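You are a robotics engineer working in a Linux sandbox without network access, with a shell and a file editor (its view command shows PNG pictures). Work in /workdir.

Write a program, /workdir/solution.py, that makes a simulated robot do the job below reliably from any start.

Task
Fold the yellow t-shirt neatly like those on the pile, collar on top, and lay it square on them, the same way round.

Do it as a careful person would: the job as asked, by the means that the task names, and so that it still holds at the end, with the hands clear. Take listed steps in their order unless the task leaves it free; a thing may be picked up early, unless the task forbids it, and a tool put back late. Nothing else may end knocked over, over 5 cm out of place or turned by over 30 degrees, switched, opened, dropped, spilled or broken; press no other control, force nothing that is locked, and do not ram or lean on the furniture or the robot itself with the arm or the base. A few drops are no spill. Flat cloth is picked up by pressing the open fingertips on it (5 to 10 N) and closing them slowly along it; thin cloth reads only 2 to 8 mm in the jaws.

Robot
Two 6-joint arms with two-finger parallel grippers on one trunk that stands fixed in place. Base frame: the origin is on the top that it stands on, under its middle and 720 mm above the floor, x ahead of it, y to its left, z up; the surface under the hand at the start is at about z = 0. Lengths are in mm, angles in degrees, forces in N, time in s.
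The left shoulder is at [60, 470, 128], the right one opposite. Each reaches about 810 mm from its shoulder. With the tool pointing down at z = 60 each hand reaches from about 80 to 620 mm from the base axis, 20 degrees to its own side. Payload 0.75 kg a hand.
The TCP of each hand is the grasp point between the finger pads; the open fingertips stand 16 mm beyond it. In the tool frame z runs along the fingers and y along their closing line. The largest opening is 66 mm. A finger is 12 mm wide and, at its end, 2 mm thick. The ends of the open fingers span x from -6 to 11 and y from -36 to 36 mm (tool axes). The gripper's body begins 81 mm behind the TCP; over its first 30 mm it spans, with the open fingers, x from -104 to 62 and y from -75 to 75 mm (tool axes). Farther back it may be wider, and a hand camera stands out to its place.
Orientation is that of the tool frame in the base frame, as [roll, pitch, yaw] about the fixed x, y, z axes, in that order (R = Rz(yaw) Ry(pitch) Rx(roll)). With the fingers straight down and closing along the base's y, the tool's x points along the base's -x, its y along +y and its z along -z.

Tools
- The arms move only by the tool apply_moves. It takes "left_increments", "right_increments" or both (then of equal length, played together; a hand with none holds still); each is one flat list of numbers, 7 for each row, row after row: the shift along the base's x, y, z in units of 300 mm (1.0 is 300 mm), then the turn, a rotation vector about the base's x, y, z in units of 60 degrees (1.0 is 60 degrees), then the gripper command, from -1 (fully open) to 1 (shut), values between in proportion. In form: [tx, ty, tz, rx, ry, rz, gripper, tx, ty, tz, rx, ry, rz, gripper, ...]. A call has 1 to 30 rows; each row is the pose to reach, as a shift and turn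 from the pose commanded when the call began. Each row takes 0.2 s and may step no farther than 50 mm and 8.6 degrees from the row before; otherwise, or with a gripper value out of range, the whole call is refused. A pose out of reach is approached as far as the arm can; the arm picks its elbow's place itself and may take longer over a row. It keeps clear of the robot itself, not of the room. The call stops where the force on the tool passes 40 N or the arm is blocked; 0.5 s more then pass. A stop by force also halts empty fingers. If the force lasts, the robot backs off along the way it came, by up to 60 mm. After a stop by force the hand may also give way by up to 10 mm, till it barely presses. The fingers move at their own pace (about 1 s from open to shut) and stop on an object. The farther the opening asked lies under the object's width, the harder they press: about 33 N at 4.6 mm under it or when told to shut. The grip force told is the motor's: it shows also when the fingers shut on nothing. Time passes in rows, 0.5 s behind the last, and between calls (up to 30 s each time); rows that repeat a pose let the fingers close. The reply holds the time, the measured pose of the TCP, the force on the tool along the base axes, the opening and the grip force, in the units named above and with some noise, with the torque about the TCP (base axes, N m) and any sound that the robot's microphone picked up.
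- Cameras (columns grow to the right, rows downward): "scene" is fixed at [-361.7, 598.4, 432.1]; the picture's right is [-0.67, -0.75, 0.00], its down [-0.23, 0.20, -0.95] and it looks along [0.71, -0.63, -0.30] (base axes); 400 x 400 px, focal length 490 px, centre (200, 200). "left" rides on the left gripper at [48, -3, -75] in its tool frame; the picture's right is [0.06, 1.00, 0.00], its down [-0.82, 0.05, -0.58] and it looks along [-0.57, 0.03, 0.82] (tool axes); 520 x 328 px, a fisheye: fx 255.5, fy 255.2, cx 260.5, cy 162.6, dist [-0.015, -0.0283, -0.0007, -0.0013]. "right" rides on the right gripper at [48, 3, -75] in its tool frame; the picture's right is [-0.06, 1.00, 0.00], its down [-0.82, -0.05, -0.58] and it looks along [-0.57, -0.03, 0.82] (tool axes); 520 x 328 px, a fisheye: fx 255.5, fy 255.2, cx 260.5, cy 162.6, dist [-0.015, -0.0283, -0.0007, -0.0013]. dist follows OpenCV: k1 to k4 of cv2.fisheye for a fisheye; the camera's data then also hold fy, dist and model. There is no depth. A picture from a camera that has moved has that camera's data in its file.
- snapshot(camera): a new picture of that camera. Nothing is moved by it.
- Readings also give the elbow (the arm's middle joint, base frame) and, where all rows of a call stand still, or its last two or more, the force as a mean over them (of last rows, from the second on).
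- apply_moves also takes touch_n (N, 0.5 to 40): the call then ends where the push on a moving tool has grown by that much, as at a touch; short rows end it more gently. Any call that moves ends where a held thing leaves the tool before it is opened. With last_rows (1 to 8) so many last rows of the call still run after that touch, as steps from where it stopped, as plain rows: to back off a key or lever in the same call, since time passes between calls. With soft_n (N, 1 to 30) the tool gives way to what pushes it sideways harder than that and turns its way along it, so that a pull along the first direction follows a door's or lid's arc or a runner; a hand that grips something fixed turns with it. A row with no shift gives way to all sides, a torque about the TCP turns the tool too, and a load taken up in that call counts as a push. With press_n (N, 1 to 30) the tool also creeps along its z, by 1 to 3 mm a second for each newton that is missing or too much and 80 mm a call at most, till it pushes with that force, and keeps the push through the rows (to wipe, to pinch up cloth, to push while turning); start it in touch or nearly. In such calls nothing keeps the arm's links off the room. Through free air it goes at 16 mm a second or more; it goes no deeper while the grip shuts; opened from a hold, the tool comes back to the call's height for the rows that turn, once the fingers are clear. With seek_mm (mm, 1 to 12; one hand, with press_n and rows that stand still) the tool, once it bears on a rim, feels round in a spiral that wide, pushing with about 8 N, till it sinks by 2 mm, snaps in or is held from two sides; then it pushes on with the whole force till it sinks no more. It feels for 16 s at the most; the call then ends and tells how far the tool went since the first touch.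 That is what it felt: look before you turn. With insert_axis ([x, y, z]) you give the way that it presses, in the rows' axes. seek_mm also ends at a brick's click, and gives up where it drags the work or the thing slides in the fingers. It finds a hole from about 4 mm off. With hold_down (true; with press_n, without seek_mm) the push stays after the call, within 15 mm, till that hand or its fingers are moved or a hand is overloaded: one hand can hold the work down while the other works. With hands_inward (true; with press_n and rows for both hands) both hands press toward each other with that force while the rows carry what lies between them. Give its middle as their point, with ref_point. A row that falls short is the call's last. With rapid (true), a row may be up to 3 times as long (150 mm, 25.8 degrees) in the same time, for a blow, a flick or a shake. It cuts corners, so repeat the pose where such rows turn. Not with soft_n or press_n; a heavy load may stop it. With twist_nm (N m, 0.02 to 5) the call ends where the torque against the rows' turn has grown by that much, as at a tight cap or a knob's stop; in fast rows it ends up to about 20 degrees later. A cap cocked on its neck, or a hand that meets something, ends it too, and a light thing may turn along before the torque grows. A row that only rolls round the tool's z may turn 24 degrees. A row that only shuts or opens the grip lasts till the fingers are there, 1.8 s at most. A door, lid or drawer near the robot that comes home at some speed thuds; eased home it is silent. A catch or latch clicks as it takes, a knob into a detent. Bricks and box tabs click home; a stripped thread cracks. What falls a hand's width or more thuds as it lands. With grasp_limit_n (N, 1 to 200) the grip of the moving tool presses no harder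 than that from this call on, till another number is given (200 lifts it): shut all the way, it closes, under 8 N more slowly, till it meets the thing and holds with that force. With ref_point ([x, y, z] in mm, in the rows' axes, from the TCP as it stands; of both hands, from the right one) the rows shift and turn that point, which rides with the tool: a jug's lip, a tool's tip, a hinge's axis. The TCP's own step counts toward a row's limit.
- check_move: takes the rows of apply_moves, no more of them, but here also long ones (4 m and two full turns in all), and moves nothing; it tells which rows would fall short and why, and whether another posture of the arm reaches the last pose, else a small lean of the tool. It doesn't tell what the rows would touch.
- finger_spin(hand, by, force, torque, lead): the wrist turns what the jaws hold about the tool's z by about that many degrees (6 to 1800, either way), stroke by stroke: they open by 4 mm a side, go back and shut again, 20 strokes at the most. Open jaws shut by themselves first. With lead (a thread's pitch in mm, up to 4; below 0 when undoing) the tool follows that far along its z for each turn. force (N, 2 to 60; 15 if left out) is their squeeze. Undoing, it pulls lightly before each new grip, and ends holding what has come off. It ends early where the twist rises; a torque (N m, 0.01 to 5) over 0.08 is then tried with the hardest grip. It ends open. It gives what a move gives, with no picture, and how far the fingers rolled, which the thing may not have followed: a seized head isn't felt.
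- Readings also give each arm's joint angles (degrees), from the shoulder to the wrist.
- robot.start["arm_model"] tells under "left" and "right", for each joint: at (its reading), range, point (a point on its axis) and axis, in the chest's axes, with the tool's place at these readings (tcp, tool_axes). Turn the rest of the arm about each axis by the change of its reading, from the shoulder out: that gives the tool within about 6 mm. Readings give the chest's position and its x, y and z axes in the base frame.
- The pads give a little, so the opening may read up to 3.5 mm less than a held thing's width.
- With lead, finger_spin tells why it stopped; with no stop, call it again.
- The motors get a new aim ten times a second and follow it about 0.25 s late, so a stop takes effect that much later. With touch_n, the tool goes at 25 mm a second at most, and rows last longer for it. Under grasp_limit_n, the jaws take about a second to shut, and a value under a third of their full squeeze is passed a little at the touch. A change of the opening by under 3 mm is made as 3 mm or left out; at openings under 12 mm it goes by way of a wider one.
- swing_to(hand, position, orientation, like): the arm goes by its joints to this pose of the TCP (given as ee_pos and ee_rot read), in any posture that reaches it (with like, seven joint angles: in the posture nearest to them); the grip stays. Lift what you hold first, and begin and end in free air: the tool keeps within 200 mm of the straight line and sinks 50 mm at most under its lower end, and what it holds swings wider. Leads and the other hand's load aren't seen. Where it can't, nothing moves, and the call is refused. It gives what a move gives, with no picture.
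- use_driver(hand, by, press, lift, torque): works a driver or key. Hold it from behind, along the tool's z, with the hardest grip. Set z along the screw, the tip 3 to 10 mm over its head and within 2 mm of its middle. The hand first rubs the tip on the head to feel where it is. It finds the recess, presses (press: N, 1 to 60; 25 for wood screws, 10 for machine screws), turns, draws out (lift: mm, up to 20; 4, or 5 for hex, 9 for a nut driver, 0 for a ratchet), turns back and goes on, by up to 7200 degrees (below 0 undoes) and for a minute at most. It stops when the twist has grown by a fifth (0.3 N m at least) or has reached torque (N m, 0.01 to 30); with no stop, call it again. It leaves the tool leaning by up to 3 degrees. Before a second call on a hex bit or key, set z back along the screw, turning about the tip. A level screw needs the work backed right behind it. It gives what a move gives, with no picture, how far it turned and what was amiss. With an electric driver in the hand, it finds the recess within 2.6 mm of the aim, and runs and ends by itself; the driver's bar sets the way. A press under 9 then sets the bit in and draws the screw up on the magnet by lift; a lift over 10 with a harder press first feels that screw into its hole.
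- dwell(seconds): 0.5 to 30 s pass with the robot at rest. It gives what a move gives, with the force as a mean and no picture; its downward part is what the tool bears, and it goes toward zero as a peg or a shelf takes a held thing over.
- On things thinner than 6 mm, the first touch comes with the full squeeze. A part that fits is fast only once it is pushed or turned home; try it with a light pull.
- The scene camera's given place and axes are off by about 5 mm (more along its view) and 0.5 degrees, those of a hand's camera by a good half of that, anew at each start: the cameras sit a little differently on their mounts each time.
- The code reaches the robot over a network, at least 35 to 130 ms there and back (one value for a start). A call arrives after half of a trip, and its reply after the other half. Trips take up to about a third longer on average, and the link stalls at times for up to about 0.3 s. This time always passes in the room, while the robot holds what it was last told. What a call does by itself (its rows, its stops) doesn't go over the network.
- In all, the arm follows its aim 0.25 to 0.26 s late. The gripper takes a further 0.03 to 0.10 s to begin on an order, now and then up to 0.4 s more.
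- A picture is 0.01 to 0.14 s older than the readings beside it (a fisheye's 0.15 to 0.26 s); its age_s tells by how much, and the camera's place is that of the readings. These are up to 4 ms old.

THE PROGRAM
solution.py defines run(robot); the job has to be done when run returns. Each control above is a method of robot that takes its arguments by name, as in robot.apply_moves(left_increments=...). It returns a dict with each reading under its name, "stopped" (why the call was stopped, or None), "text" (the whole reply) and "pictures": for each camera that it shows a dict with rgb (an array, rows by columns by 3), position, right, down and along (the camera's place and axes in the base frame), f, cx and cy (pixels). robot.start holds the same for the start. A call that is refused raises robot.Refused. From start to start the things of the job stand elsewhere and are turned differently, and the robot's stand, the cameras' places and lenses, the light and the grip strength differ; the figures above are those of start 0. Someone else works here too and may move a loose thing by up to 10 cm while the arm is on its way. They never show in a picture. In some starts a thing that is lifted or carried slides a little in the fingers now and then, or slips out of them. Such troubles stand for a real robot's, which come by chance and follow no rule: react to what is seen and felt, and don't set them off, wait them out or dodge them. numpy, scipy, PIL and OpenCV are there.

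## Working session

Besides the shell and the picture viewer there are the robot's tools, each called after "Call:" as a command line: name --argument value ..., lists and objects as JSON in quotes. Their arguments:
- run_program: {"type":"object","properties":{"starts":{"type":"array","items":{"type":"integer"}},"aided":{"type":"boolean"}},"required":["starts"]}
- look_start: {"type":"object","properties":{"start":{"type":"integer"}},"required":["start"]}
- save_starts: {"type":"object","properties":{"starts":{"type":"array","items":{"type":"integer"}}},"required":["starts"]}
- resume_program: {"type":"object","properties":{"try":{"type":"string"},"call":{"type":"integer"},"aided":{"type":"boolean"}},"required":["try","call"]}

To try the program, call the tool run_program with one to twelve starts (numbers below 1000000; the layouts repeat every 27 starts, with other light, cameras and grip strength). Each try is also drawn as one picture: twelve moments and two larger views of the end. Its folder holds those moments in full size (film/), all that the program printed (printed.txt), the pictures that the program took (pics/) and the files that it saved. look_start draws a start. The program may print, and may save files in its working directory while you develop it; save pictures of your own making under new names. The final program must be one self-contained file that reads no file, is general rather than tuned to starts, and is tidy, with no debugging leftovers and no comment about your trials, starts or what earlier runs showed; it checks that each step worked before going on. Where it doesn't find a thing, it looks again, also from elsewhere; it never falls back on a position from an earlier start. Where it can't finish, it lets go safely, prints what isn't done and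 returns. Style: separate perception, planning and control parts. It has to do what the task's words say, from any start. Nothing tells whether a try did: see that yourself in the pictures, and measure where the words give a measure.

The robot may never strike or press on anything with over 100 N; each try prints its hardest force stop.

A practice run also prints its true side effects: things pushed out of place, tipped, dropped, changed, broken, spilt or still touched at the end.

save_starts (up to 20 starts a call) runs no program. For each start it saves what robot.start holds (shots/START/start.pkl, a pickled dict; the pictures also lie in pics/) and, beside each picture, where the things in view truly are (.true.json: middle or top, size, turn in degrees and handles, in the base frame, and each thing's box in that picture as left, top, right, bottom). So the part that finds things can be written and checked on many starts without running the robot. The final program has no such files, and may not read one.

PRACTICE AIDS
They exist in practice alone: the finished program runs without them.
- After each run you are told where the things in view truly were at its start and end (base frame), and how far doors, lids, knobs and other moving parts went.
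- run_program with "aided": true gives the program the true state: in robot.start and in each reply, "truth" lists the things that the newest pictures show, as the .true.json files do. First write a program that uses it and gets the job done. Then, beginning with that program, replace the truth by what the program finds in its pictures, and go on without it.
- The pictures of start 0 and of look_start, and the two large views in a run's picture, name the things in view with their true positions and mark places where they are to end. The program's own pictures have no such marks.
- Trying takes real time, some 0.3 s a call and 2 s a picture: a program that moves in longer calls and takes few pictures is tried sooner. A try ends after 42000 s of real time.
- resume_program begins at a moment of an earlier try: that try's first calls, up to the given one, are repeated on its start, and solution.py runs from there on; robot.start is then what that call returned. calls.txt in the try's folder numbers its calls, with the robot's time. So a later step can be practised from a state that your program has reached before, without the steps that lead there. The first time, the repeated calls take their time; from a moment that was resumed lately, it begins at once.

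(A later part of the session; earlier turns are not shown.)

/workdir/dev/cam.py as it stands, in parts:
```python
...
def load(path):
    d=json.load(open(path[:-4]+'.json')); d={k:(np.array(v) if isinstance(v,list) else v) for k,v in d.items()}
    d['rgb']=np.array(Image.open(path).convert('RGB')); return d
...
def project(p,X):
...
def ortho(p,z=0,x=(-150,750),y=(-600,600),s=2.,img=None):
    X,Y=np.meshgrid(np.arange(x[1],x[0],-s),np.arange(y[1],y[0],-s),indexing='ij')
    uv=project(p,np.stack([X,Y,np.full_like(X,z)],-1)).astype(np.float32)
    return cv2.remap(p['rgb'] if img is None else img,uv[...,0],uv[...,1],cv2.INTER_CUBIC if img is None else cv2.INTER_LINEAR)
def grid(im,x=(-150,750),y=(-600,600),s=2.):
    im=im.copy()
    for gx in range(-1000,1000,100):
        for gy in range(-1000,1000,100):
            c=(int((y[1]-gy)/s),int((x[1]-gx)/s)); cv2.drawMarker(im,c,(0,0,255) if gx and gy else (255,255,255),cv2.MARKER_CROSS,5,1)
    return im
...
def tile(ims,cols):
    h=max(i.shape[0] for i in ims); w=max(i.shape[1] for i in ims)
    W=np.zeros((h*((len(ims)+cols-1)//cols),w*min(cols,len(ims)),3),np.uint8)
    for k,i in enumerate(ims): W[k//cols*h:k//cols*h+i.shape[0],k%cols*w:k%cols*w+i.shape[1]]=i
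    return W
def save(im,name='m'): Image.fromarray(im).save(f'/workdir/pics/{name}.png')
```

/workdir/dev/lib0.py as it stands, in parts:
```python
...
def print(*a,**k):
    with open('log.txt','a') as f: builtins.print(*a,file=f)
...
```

View /workdir/pics/a.png

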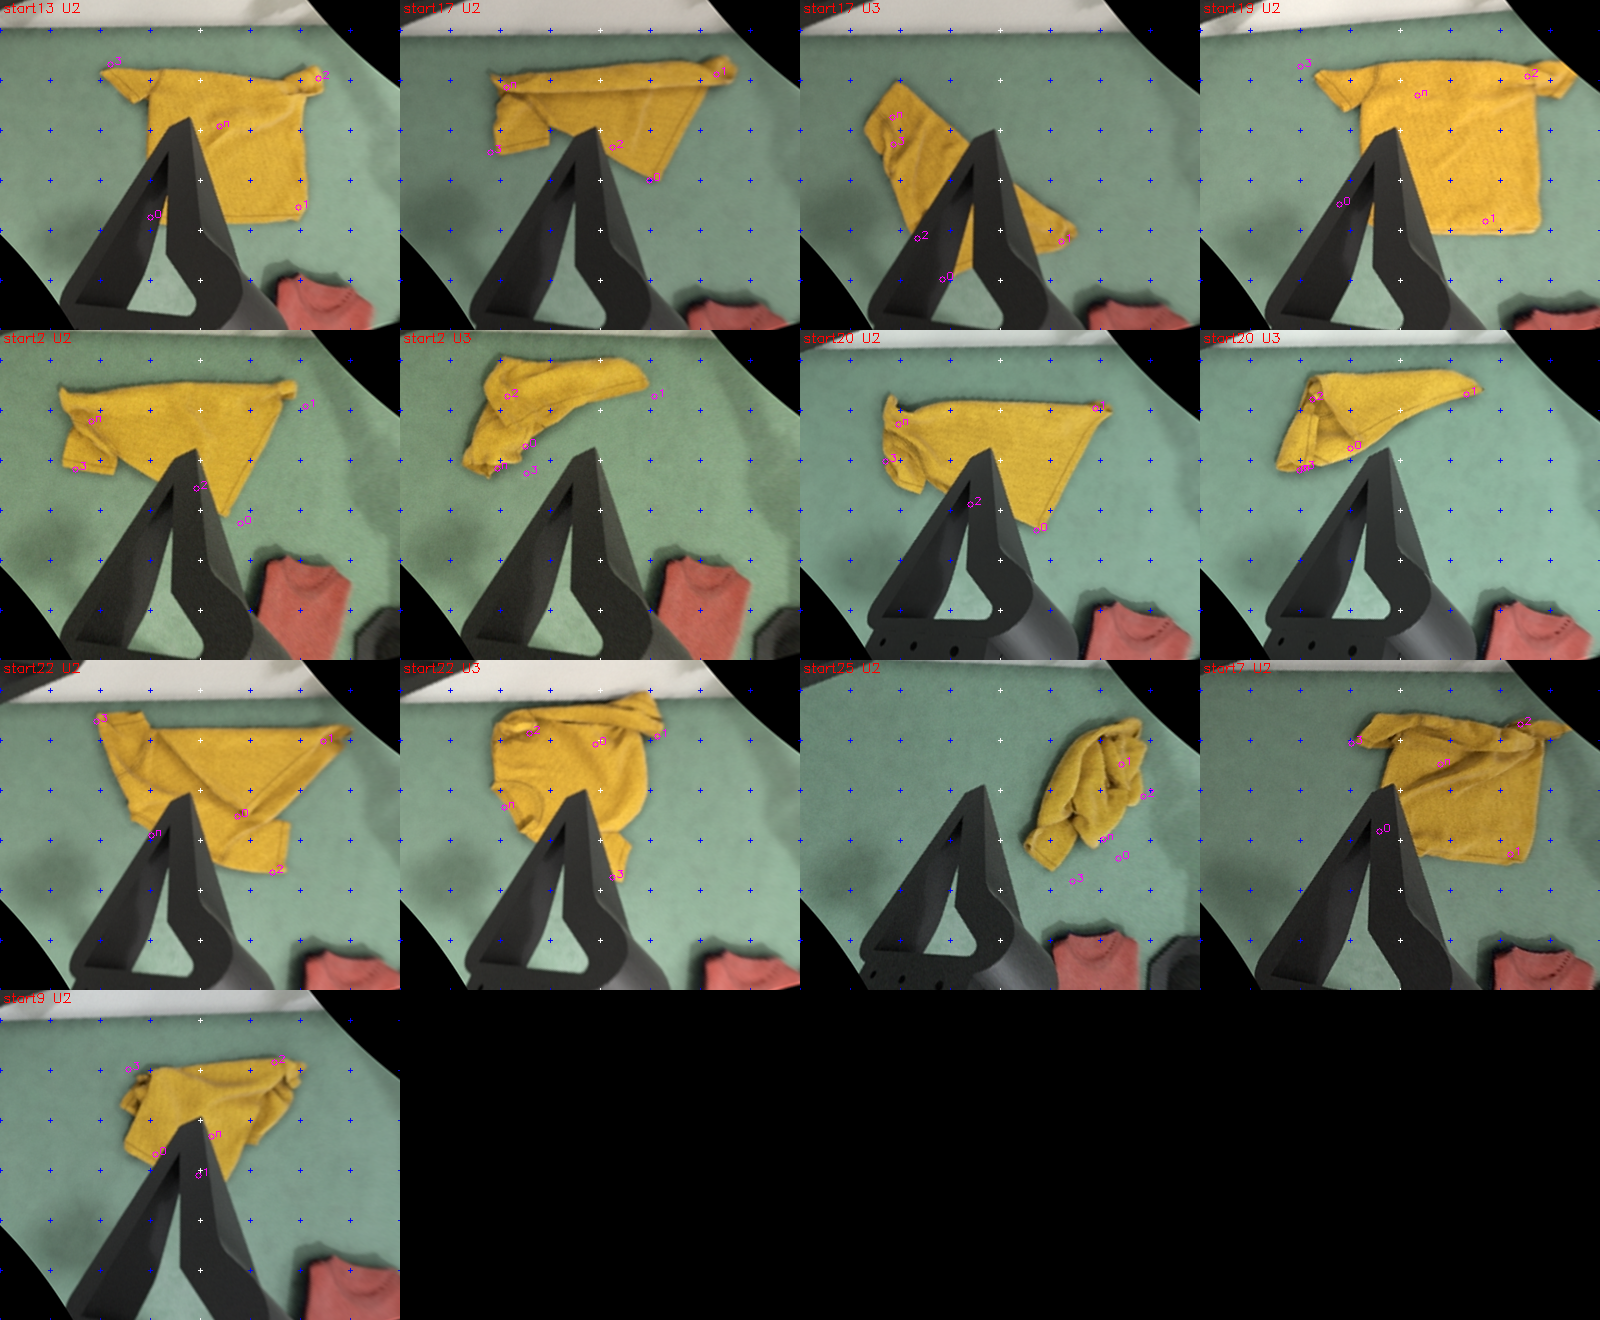

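View /workdir/pics/b.png

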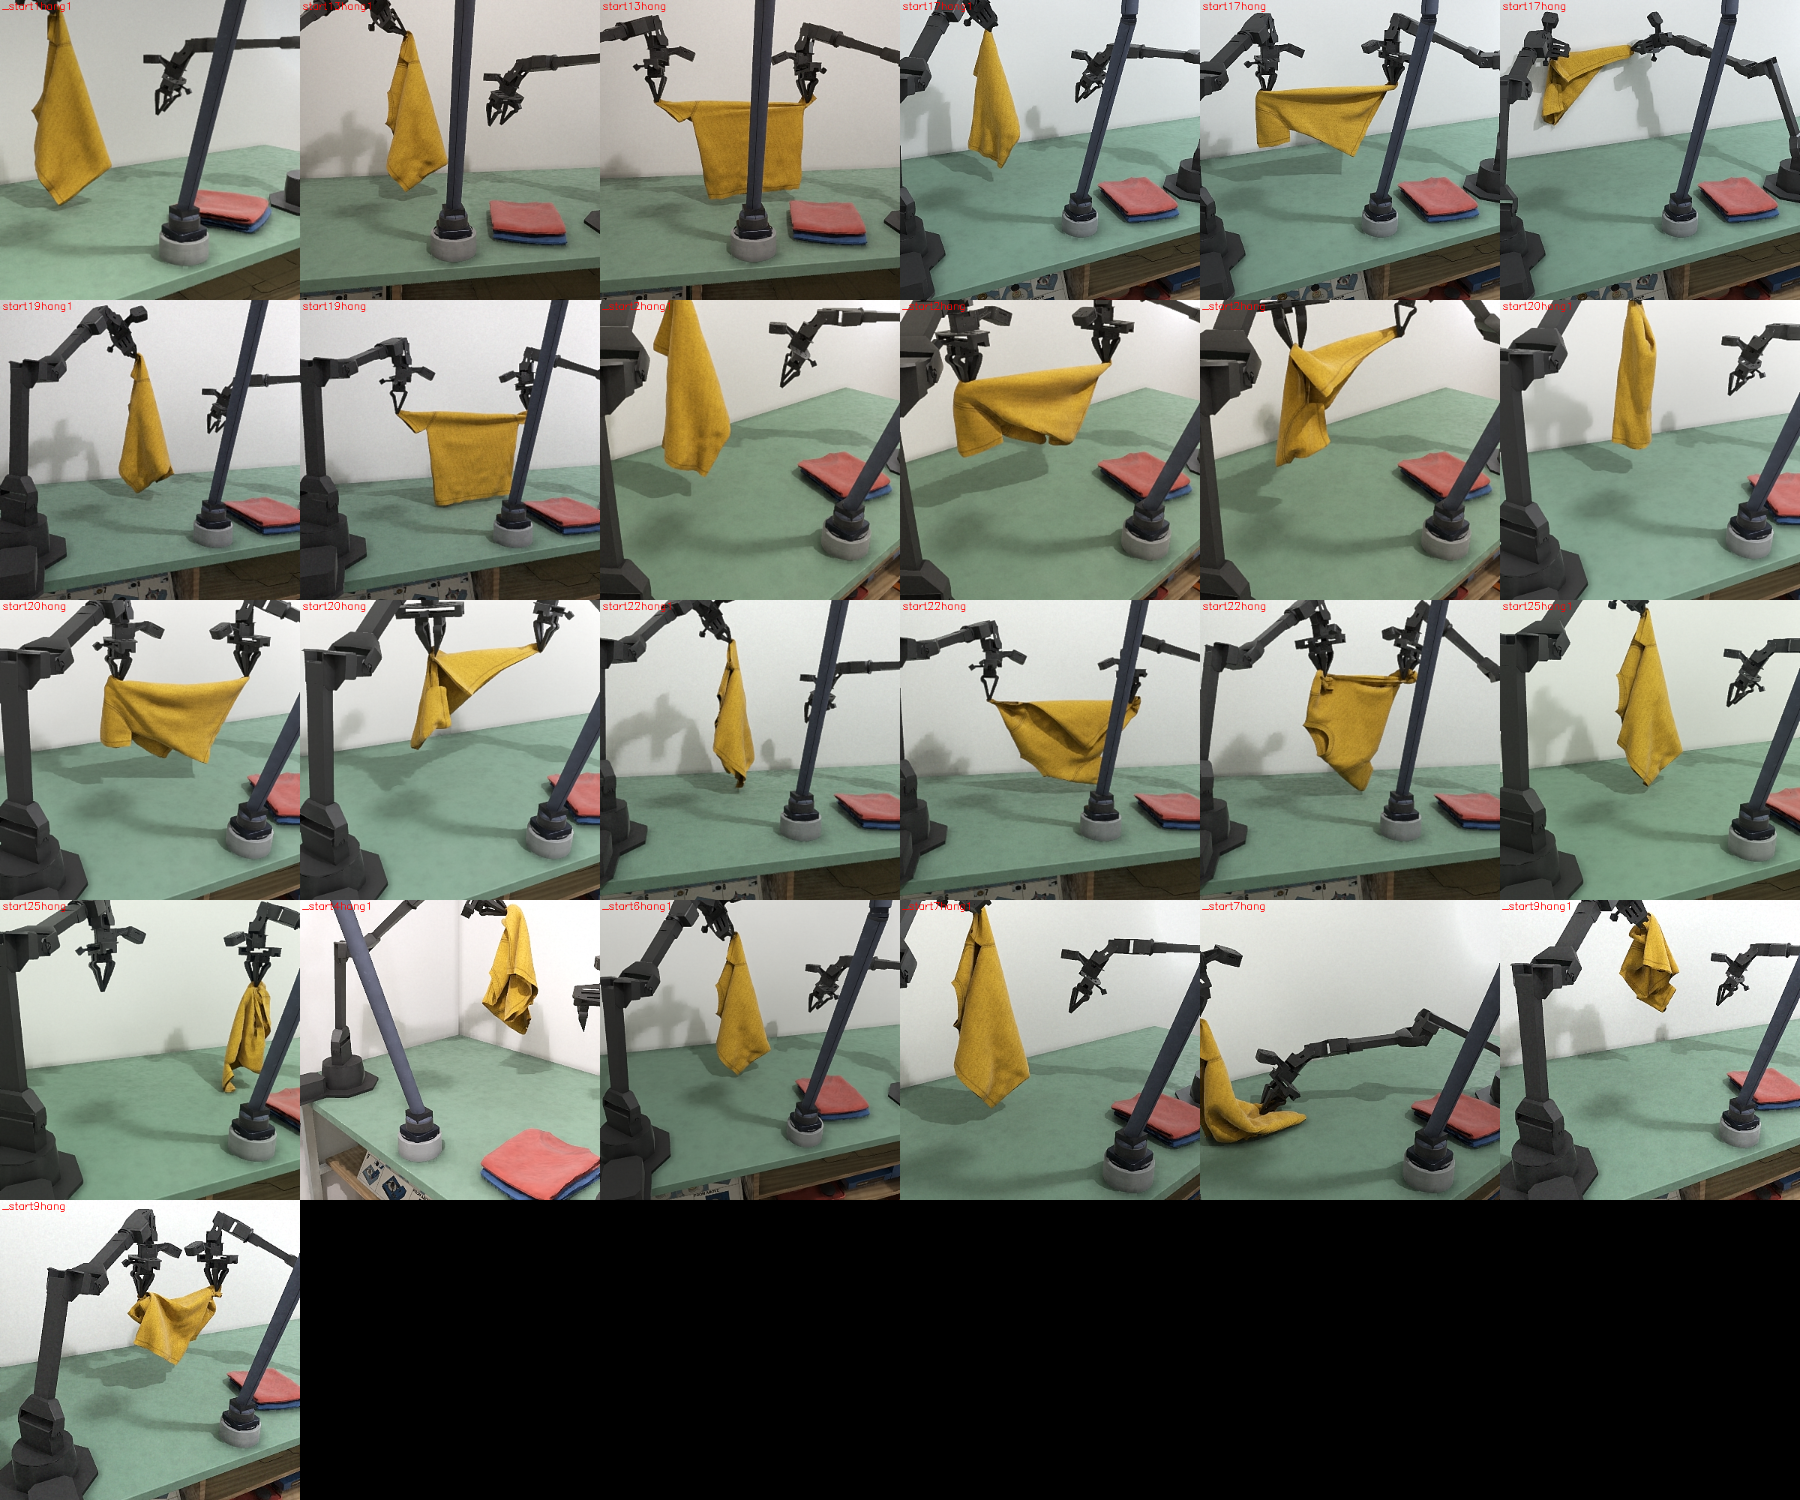

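```bash
cd /workdir/dev; python3 fitm2.py | tail -32; python3 - <<'E'
import pickle,numpy as np
s=pickle.load(open('/workdir/shots/0/start.pkl','rb'))
print([k for k in s]); print([ (j['range']) for j in s['arm_model']['left']['joints']] if 'joints' in s['arm_model']['left'] else s['arm_model']['left'])
print({k:v for k,v in s['pictures']['left'].items() if k!='rgb'})
E
```

```text
common: sag [-0.03  0.02  0.62  0.5 ] lash grav [ 0.02 -0.06] lash dir [ 0.07 -0.15 -0.3   0.11 -0.17  0.1 ]
raw 0 191 mean [ 0.3  0.3  0.  -0.9  0.8 -1.2] rms [2.2 1.6 2.4 4.1 5.8 3.7] xy 90% 10.9
off 4 191 mean [-0.1  0.1  0.2 -0.1  0.1  2.2] rms [0.4 0.4 0.6 4.2 3.6 3.2] xy 90% 8.6
off 14 191 mean [ 0.   0.   0.2 -0.2  0.5  1.9] rms [0.2 0.3 0.4 3.3 2.7 2.8] xy 90% 6.8
com 4 191 mean [-0.1  0.1  0.2 -0.2 -0.2  1.5] rms [0.4 0.4 0.5 3.6 3.4 2.6] xy 90% 7.5
0 left [-1.2  0.1 -0.6  3.2 -0.7 -0.7] [ 0.4  0.1 -0.  -2.7 -0.8 -0.8 -2.6  1.4 -6.3]
0 right [-0.8 -0.2  0.   2.5 -0.1  0.8] [ 0.   0.1  0.   0.6  1.2 -0.1 -0.8  6.5 -1.8]
1 left [-0.5  0.1  0.   2.   2.3 -2.6] [-0.1 -0.  -0.   1.   0.7  3.7  4.9 -2.  -0.1]
1 right [ 0.2 -0.4  0.5 -1.4  1.3 -1.8] [-0.   0.2 -0.  -3.5  3.6  1.4 -0.1  5.3 -2.9]
2 left [ 0.9 -0.2  0.5 -4.3 -0.3 -0.5] [-0.1  0.  -0.  -3.   2.6  1.6  1.9  0.8 -2.9]
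2 right [ 0.3 -0.1 -0.  -1.3  0.2 -2.6] [-0.2  0.3 -0.  -1.6  3.3  1.4 -3.3  2.6 -4.7]
4 left [-0.3  0.3 -0.6  0.8 -0.6 -2.4] [ 0.2  0.2 -0.   0.4  2.8  2.3 -2.7 -2.1 -3.7]
4 right [-0.3 -0.2 -0.3  1.9 -0.5 -2.8] [ 0.2  0.1 -0.  -0.6  0.3  0.9 -1.1  0.3 -4.6]
6 left [ 0.3 -0.  -0.7 -0.1  3.4  6.2] [ 0.1 -0.3  0.1 -0.3  1.8  1.3  1.8 -0.4 -2.9]
6 right [-0.6  0.  -0.2  3.4  2.1  0.2] [-0.1 -0.   0.  -3.9 -1.7  0.6  4.8  0.8 -1.6]
9 left [-1.  -1.5  1.2  3.6  0.5  1.1] [ 0.2  0.1  0.  -5.3 -0.6  5.2  4.9 -8.1 -2.9]
9 right [-0.5  0.  -0.1  2.6 -1.1 -4.8] [-0.2  0.2 -0.  -0.4 -0.5  1.1 -0.1  1.9 -1. ]
11 left [ 0.6 -1.   0.8 -3.2 -1.   2.6] [ 0.2  0.   0.  -4.1  1.   0.4  3.  -5.7 -2.5]
11 right [ 1.1 -0.2  0.1 -4.2  0.3  0. ] [ 0.1  0.   0.   1.1  1.7  1.6  1.3  3.  -2.5]
13 left [-0.5  0.5 -1.   0.2 -2.   0.8] [ 0.1  0.3  0.  -1.5  3.2  1.4 -3.9  2.8 -4.3]
13 right [-0.2  0.2 -0.   0.4 -0.5 -0.6] [-0.1 -0.1 -0.  -2.3  3.5  1.  -0.3  3.9 -1.7]
17 left [ 0.1  0.4 -0.6  0.1  1.9 -0.1] [-0.1  0.1 -0.  -1.7 -0.3  2.3  3.3 -0.9 -3.7]
17 right [-0.6 -0.1 -0.8  2.2 -0.6  0. ] [ 0.1  0.2  0.  -0.6 -2.3  1.4 -5.   1.8 -5.7]
19 left [-0.4 -0.1  0.6  2.8  0.9  3.7] [ 0.3 -0.   0.  -2.1 -0.   1.9 -1.4 -5.2 -0.4]
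19 right [ 0.7  0.3 -0.2 -0.4  0.8  2.2] [ 0.2  0.2  0.   0.8  0.8  0.   3.9 -0.4 -1.6]
20 left [-0.2  0.1 -0.5  0.4  0.9  0.4] [ 0.4  0.2  0.  -0.3  1.  -1.8 -1.8 -2.4 -1.4]
20 right [ 0.2  0.5 -0.3 -0.1  1.2 -0.1] [-0.1  0.4 -0.  -3.  -0.7  1.4  1.1  0.7 -1.7]
26 left [ 0.1  0.4 -0.4 -0.6 -0.1  3.1] [ 0.3  0.1  0.  -1.2  1.6  2.1 -1.  -0.8 -3.6]
26 right [-0.6 -0.1  0.1  0.8  0.9 -4.8] [-0.   0.1 -0.  -2.8  0.   2.7  3.   4.1 -4.2]
com 14 191 mean [ 0.   0.1  0.1 -0.2  0.4  1.3] rms [0.3 0.3 0.4 2.8 2.4 2.3] xy 90% 6.3
['stopped', 'text', 'time_s', 'left_ee_pos', 'left_ee_rot', 'left_wrist_force', 'left_wrist_torque', 'left_grip_width', 'left_grasp_force', 'left_joint angles', 'left_elbow', 'right_ee_pos', 'right_ee_rot', 'right_wrist_force', 'right_wrist_torque', 'right_grip_width', 'right_grasp_force', 'right_joint angles', 'right_elbow', 'chest position', 'chest axes', 'pictures', 'arm_model']
{'at': [35.52, -13.85, 0.0, 81.12, -0.17, 113.6, 35.4], 'range': [[-175.0, 175.0], [-104.0, 70.0], [0.0, 0.0], [2.0, 178.0], [-175.0, 175.0], [-105.0, 126.0], [-175.0, 175.0]], 'point': [[60.0, 470.0, -48.0], [60.0, 470.0, 0.0], [60.0, 470.0, 0.0], [48.6, 478.1, 305.6], [198.8, 371.0, 382.8], [273.8, 317.4, 421.5], [272.7, 318.5, 316.8]], 'axis': [[0.0, 0.0, -1.0], [0.581, 0.8139, 0.0], [0.0, 0.0, 0.0], [0.581, 0.8139, 0.0], [-0.7507, 0.5358, -0.3864], [0.5801, 0.8146, 0.0027], [0.0108, -0.0109, 0.9999]], 'slides': [False, False, False, False, False, False, False], 'tcp': [271.8, 319.6, 221.8], 'tool_axes': [[-1.0, 0.0001, 0.01], [0.0002, 0.9999, 0.0109], [-0.01, 0.0109, -0.9999]]}
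{'position': array([224.7, 316.3, 425.8]), 'right': array([-0.0589,  0.9982,  0.0136]), 'down': array([0.8218, 0.0407, 0.5683]), 'along': array([ 0.5667,  0.0447, -0.8227]), 'f': 255.5, 'cx': 260.5, 'cy': 162.6, 'fy': 255.2, 'dist': array([-0.015 , -0.0283, -0.0007, -0.0013]), 'model': 'fisheye', 'age_s': 0.25}
```

```bash
cd /workdir; python3 - <<'E'
import sys; sys.path.insert(0,'dev')
from cam import *
import pickle,glob
ims=[]
for r in ('runs/016_start5','runs/016_start3'):
    L=[e for e in pickle.load(open(r+'/log.pkl','rb')) if e['tag']=='survey' and e['cam']!='scene']
    for e in L:
        p={k:(np.array(v) if isinstance(v,list) else v) for k,v in e['pic'].items()}
        ims.append(grid(ortho(p,0,(-150,800),(-650,650),6.),(-150,800),(-650,650),6.))
save(tile(ims,8),'a')
ims=[]
for i in (0,4,13,20,7,9):
    p=load(f'shots/{i}/pics/000_scene.png'); im=cv2.resize(p['rgb'],None,fx=1.5,fy=1.5)
    for z in range(0,700,100):
        for x,c in((0,(255,0,0)),(-(z-80)*.3,(0,255,255))):
            u=project(p,[x,0,z])*1.5; cv2.circle(im,(int(u[0]),int(u[1])),3,c,-1)
    ims.append(im)
save(tile(ims,3),'b')
E
```

```text
(no output)
```

View /workdir/pics/a.png

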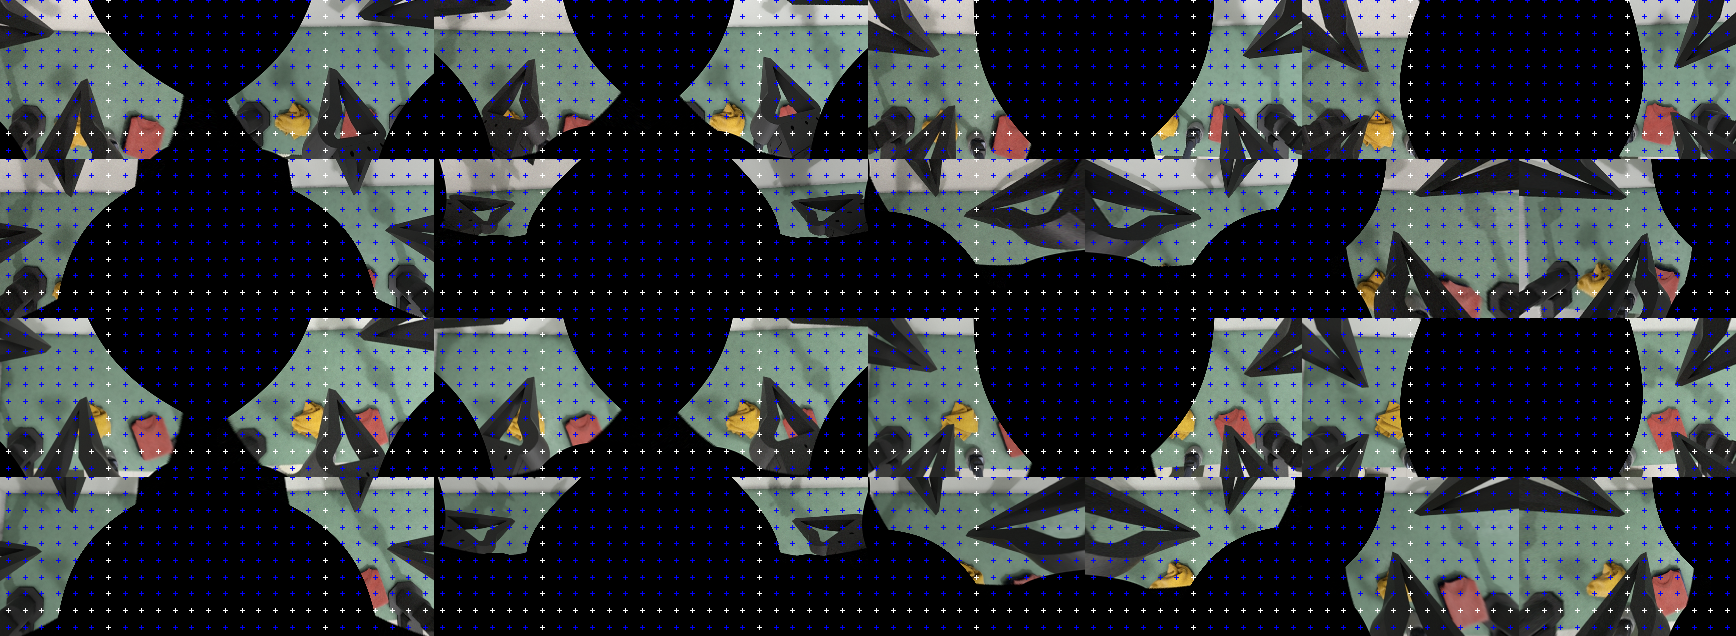

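View /workdir/pics/b.png

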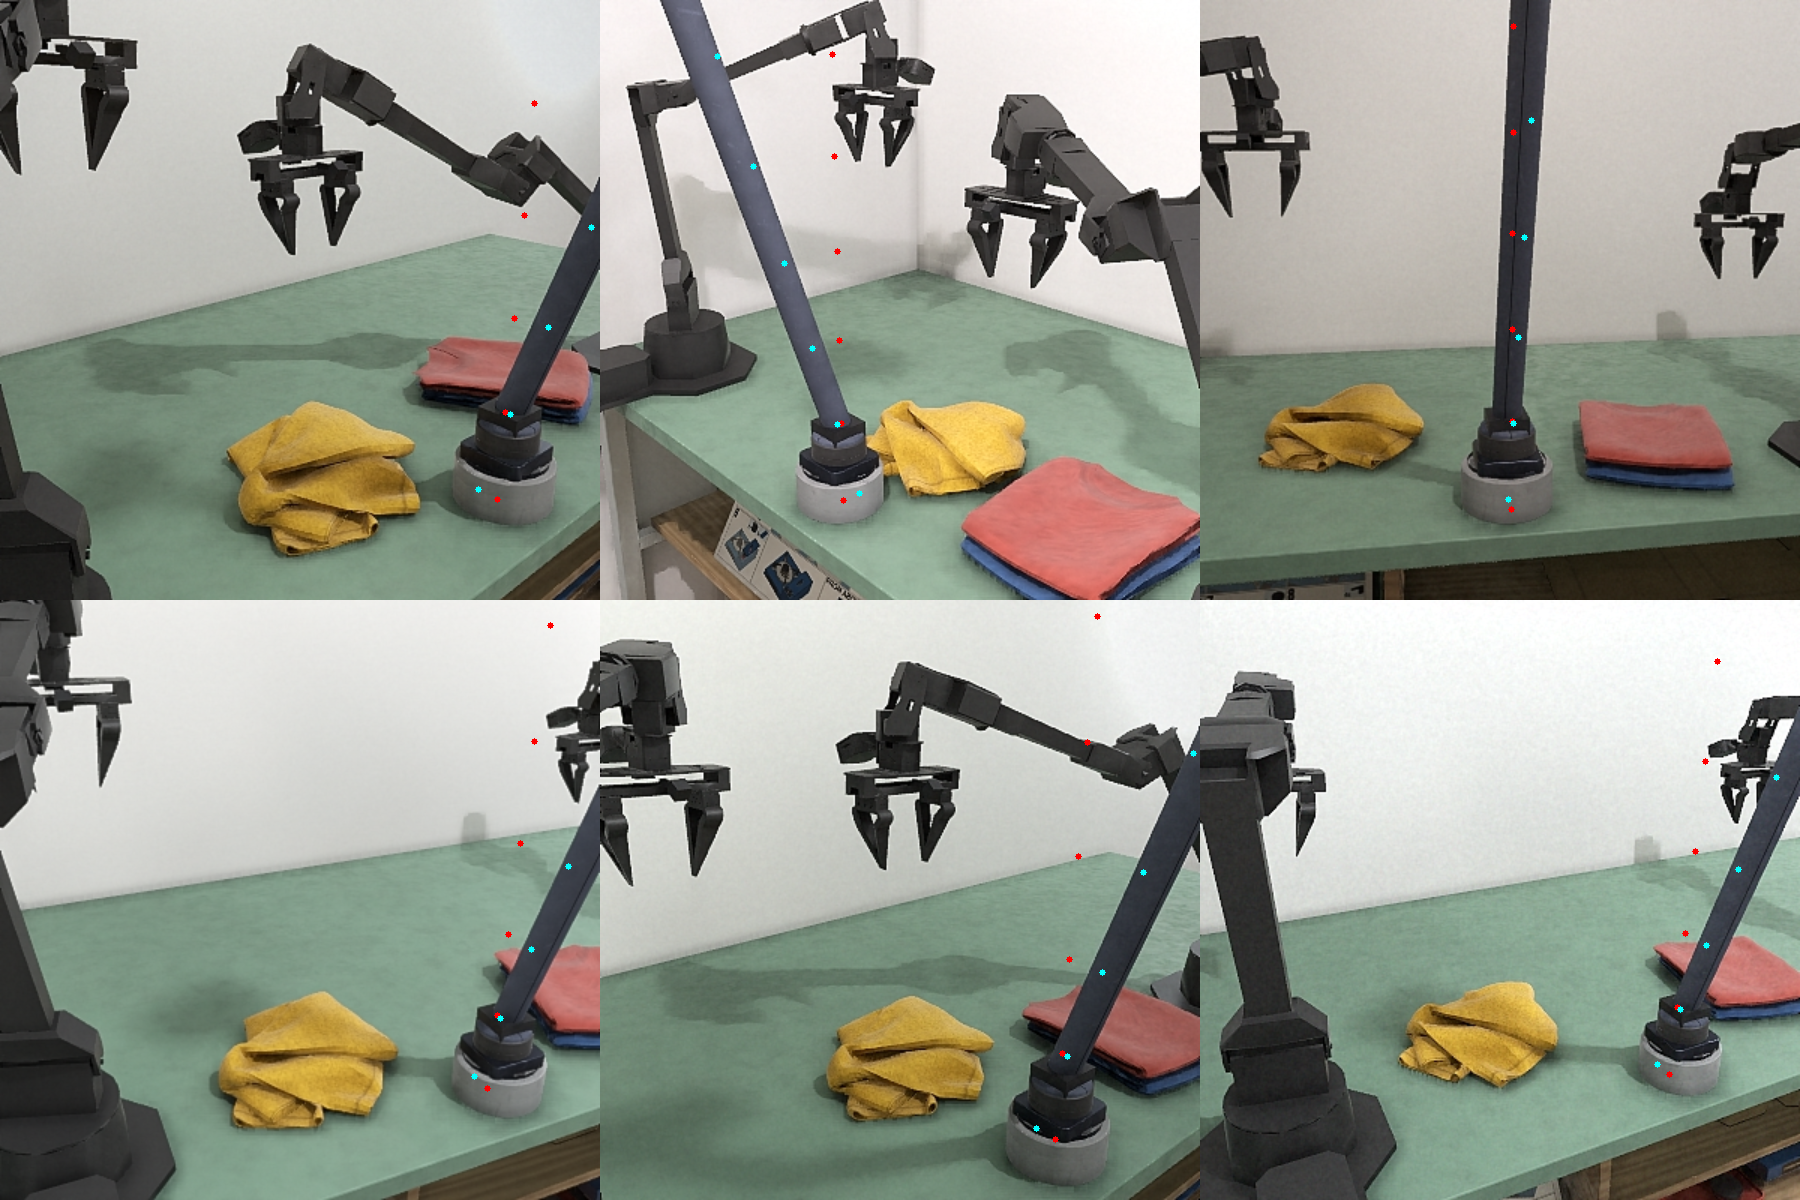

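```bash
cd /workdir; python3 - <<'E'
import sys; sys.path.insert(0,'dev')
from cam import *
import pickle,glob
import matplotlib
E
python3 - <<'E'
import sys; sys.path.insert(0,'/workdir/dev')
from cam import *
import pickle,glob
ims=[]
for r in sorted(glob.glob('/workdir/runs/016_*')):
  for h in('left','right'):
    L=[e for e in pickle.load(open(r+'/log.pkl','rb')) if e['tag']=='survey' and e['cam']==h][:4]
    px=np.vstack([cv2.GaussianBlur(e['pic']['rgb'],(0,0),1).reshape(-1,3) for e in L]).astype(float)+4
    a=np.log(px[:,0]/px[:,1]); b=np.log(px[:,2]/px[:,1]); v=px.max(1)
    im=np.zeros((300,220,3),np.uint8)
    for ch,sel in ((0,v<75),(1,(v>=75)&(v<130)),(2,v>=130)):
        Hh=np.histogram2d(b[sel],a[sel],bins=(300,220),range=((-2.2,.8),(-1,1.2)))[0]
        im[...,ch]=np.clip(np.log1p(Hh)*45,0,255)
    cv2.drawMarker(im,(100,220),(255,255,255),cv2.MARKER_CROSS,5,1); im[:,0]=80; im[0]=80
    cv2.putText(im,r[-7:]+h[0],(3,12),0,.45,(255,255,255)); ims.append(im)
save(tile(ims,8),'a')
L=[e for e in pickle.load(open('/workdir/runs/016_start3/log.pkl','rb')) if e['cam']!='scene']
save(tile([L[i]['pic']['rgb'] for i in(0,1,5,6,7,16)],3),'b')
E
```

```text
Traceback (most recent call last):
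  File "<stdin>", line 4, in <module>
ModuleNotFoundError: No module named 'matplotlib'
```

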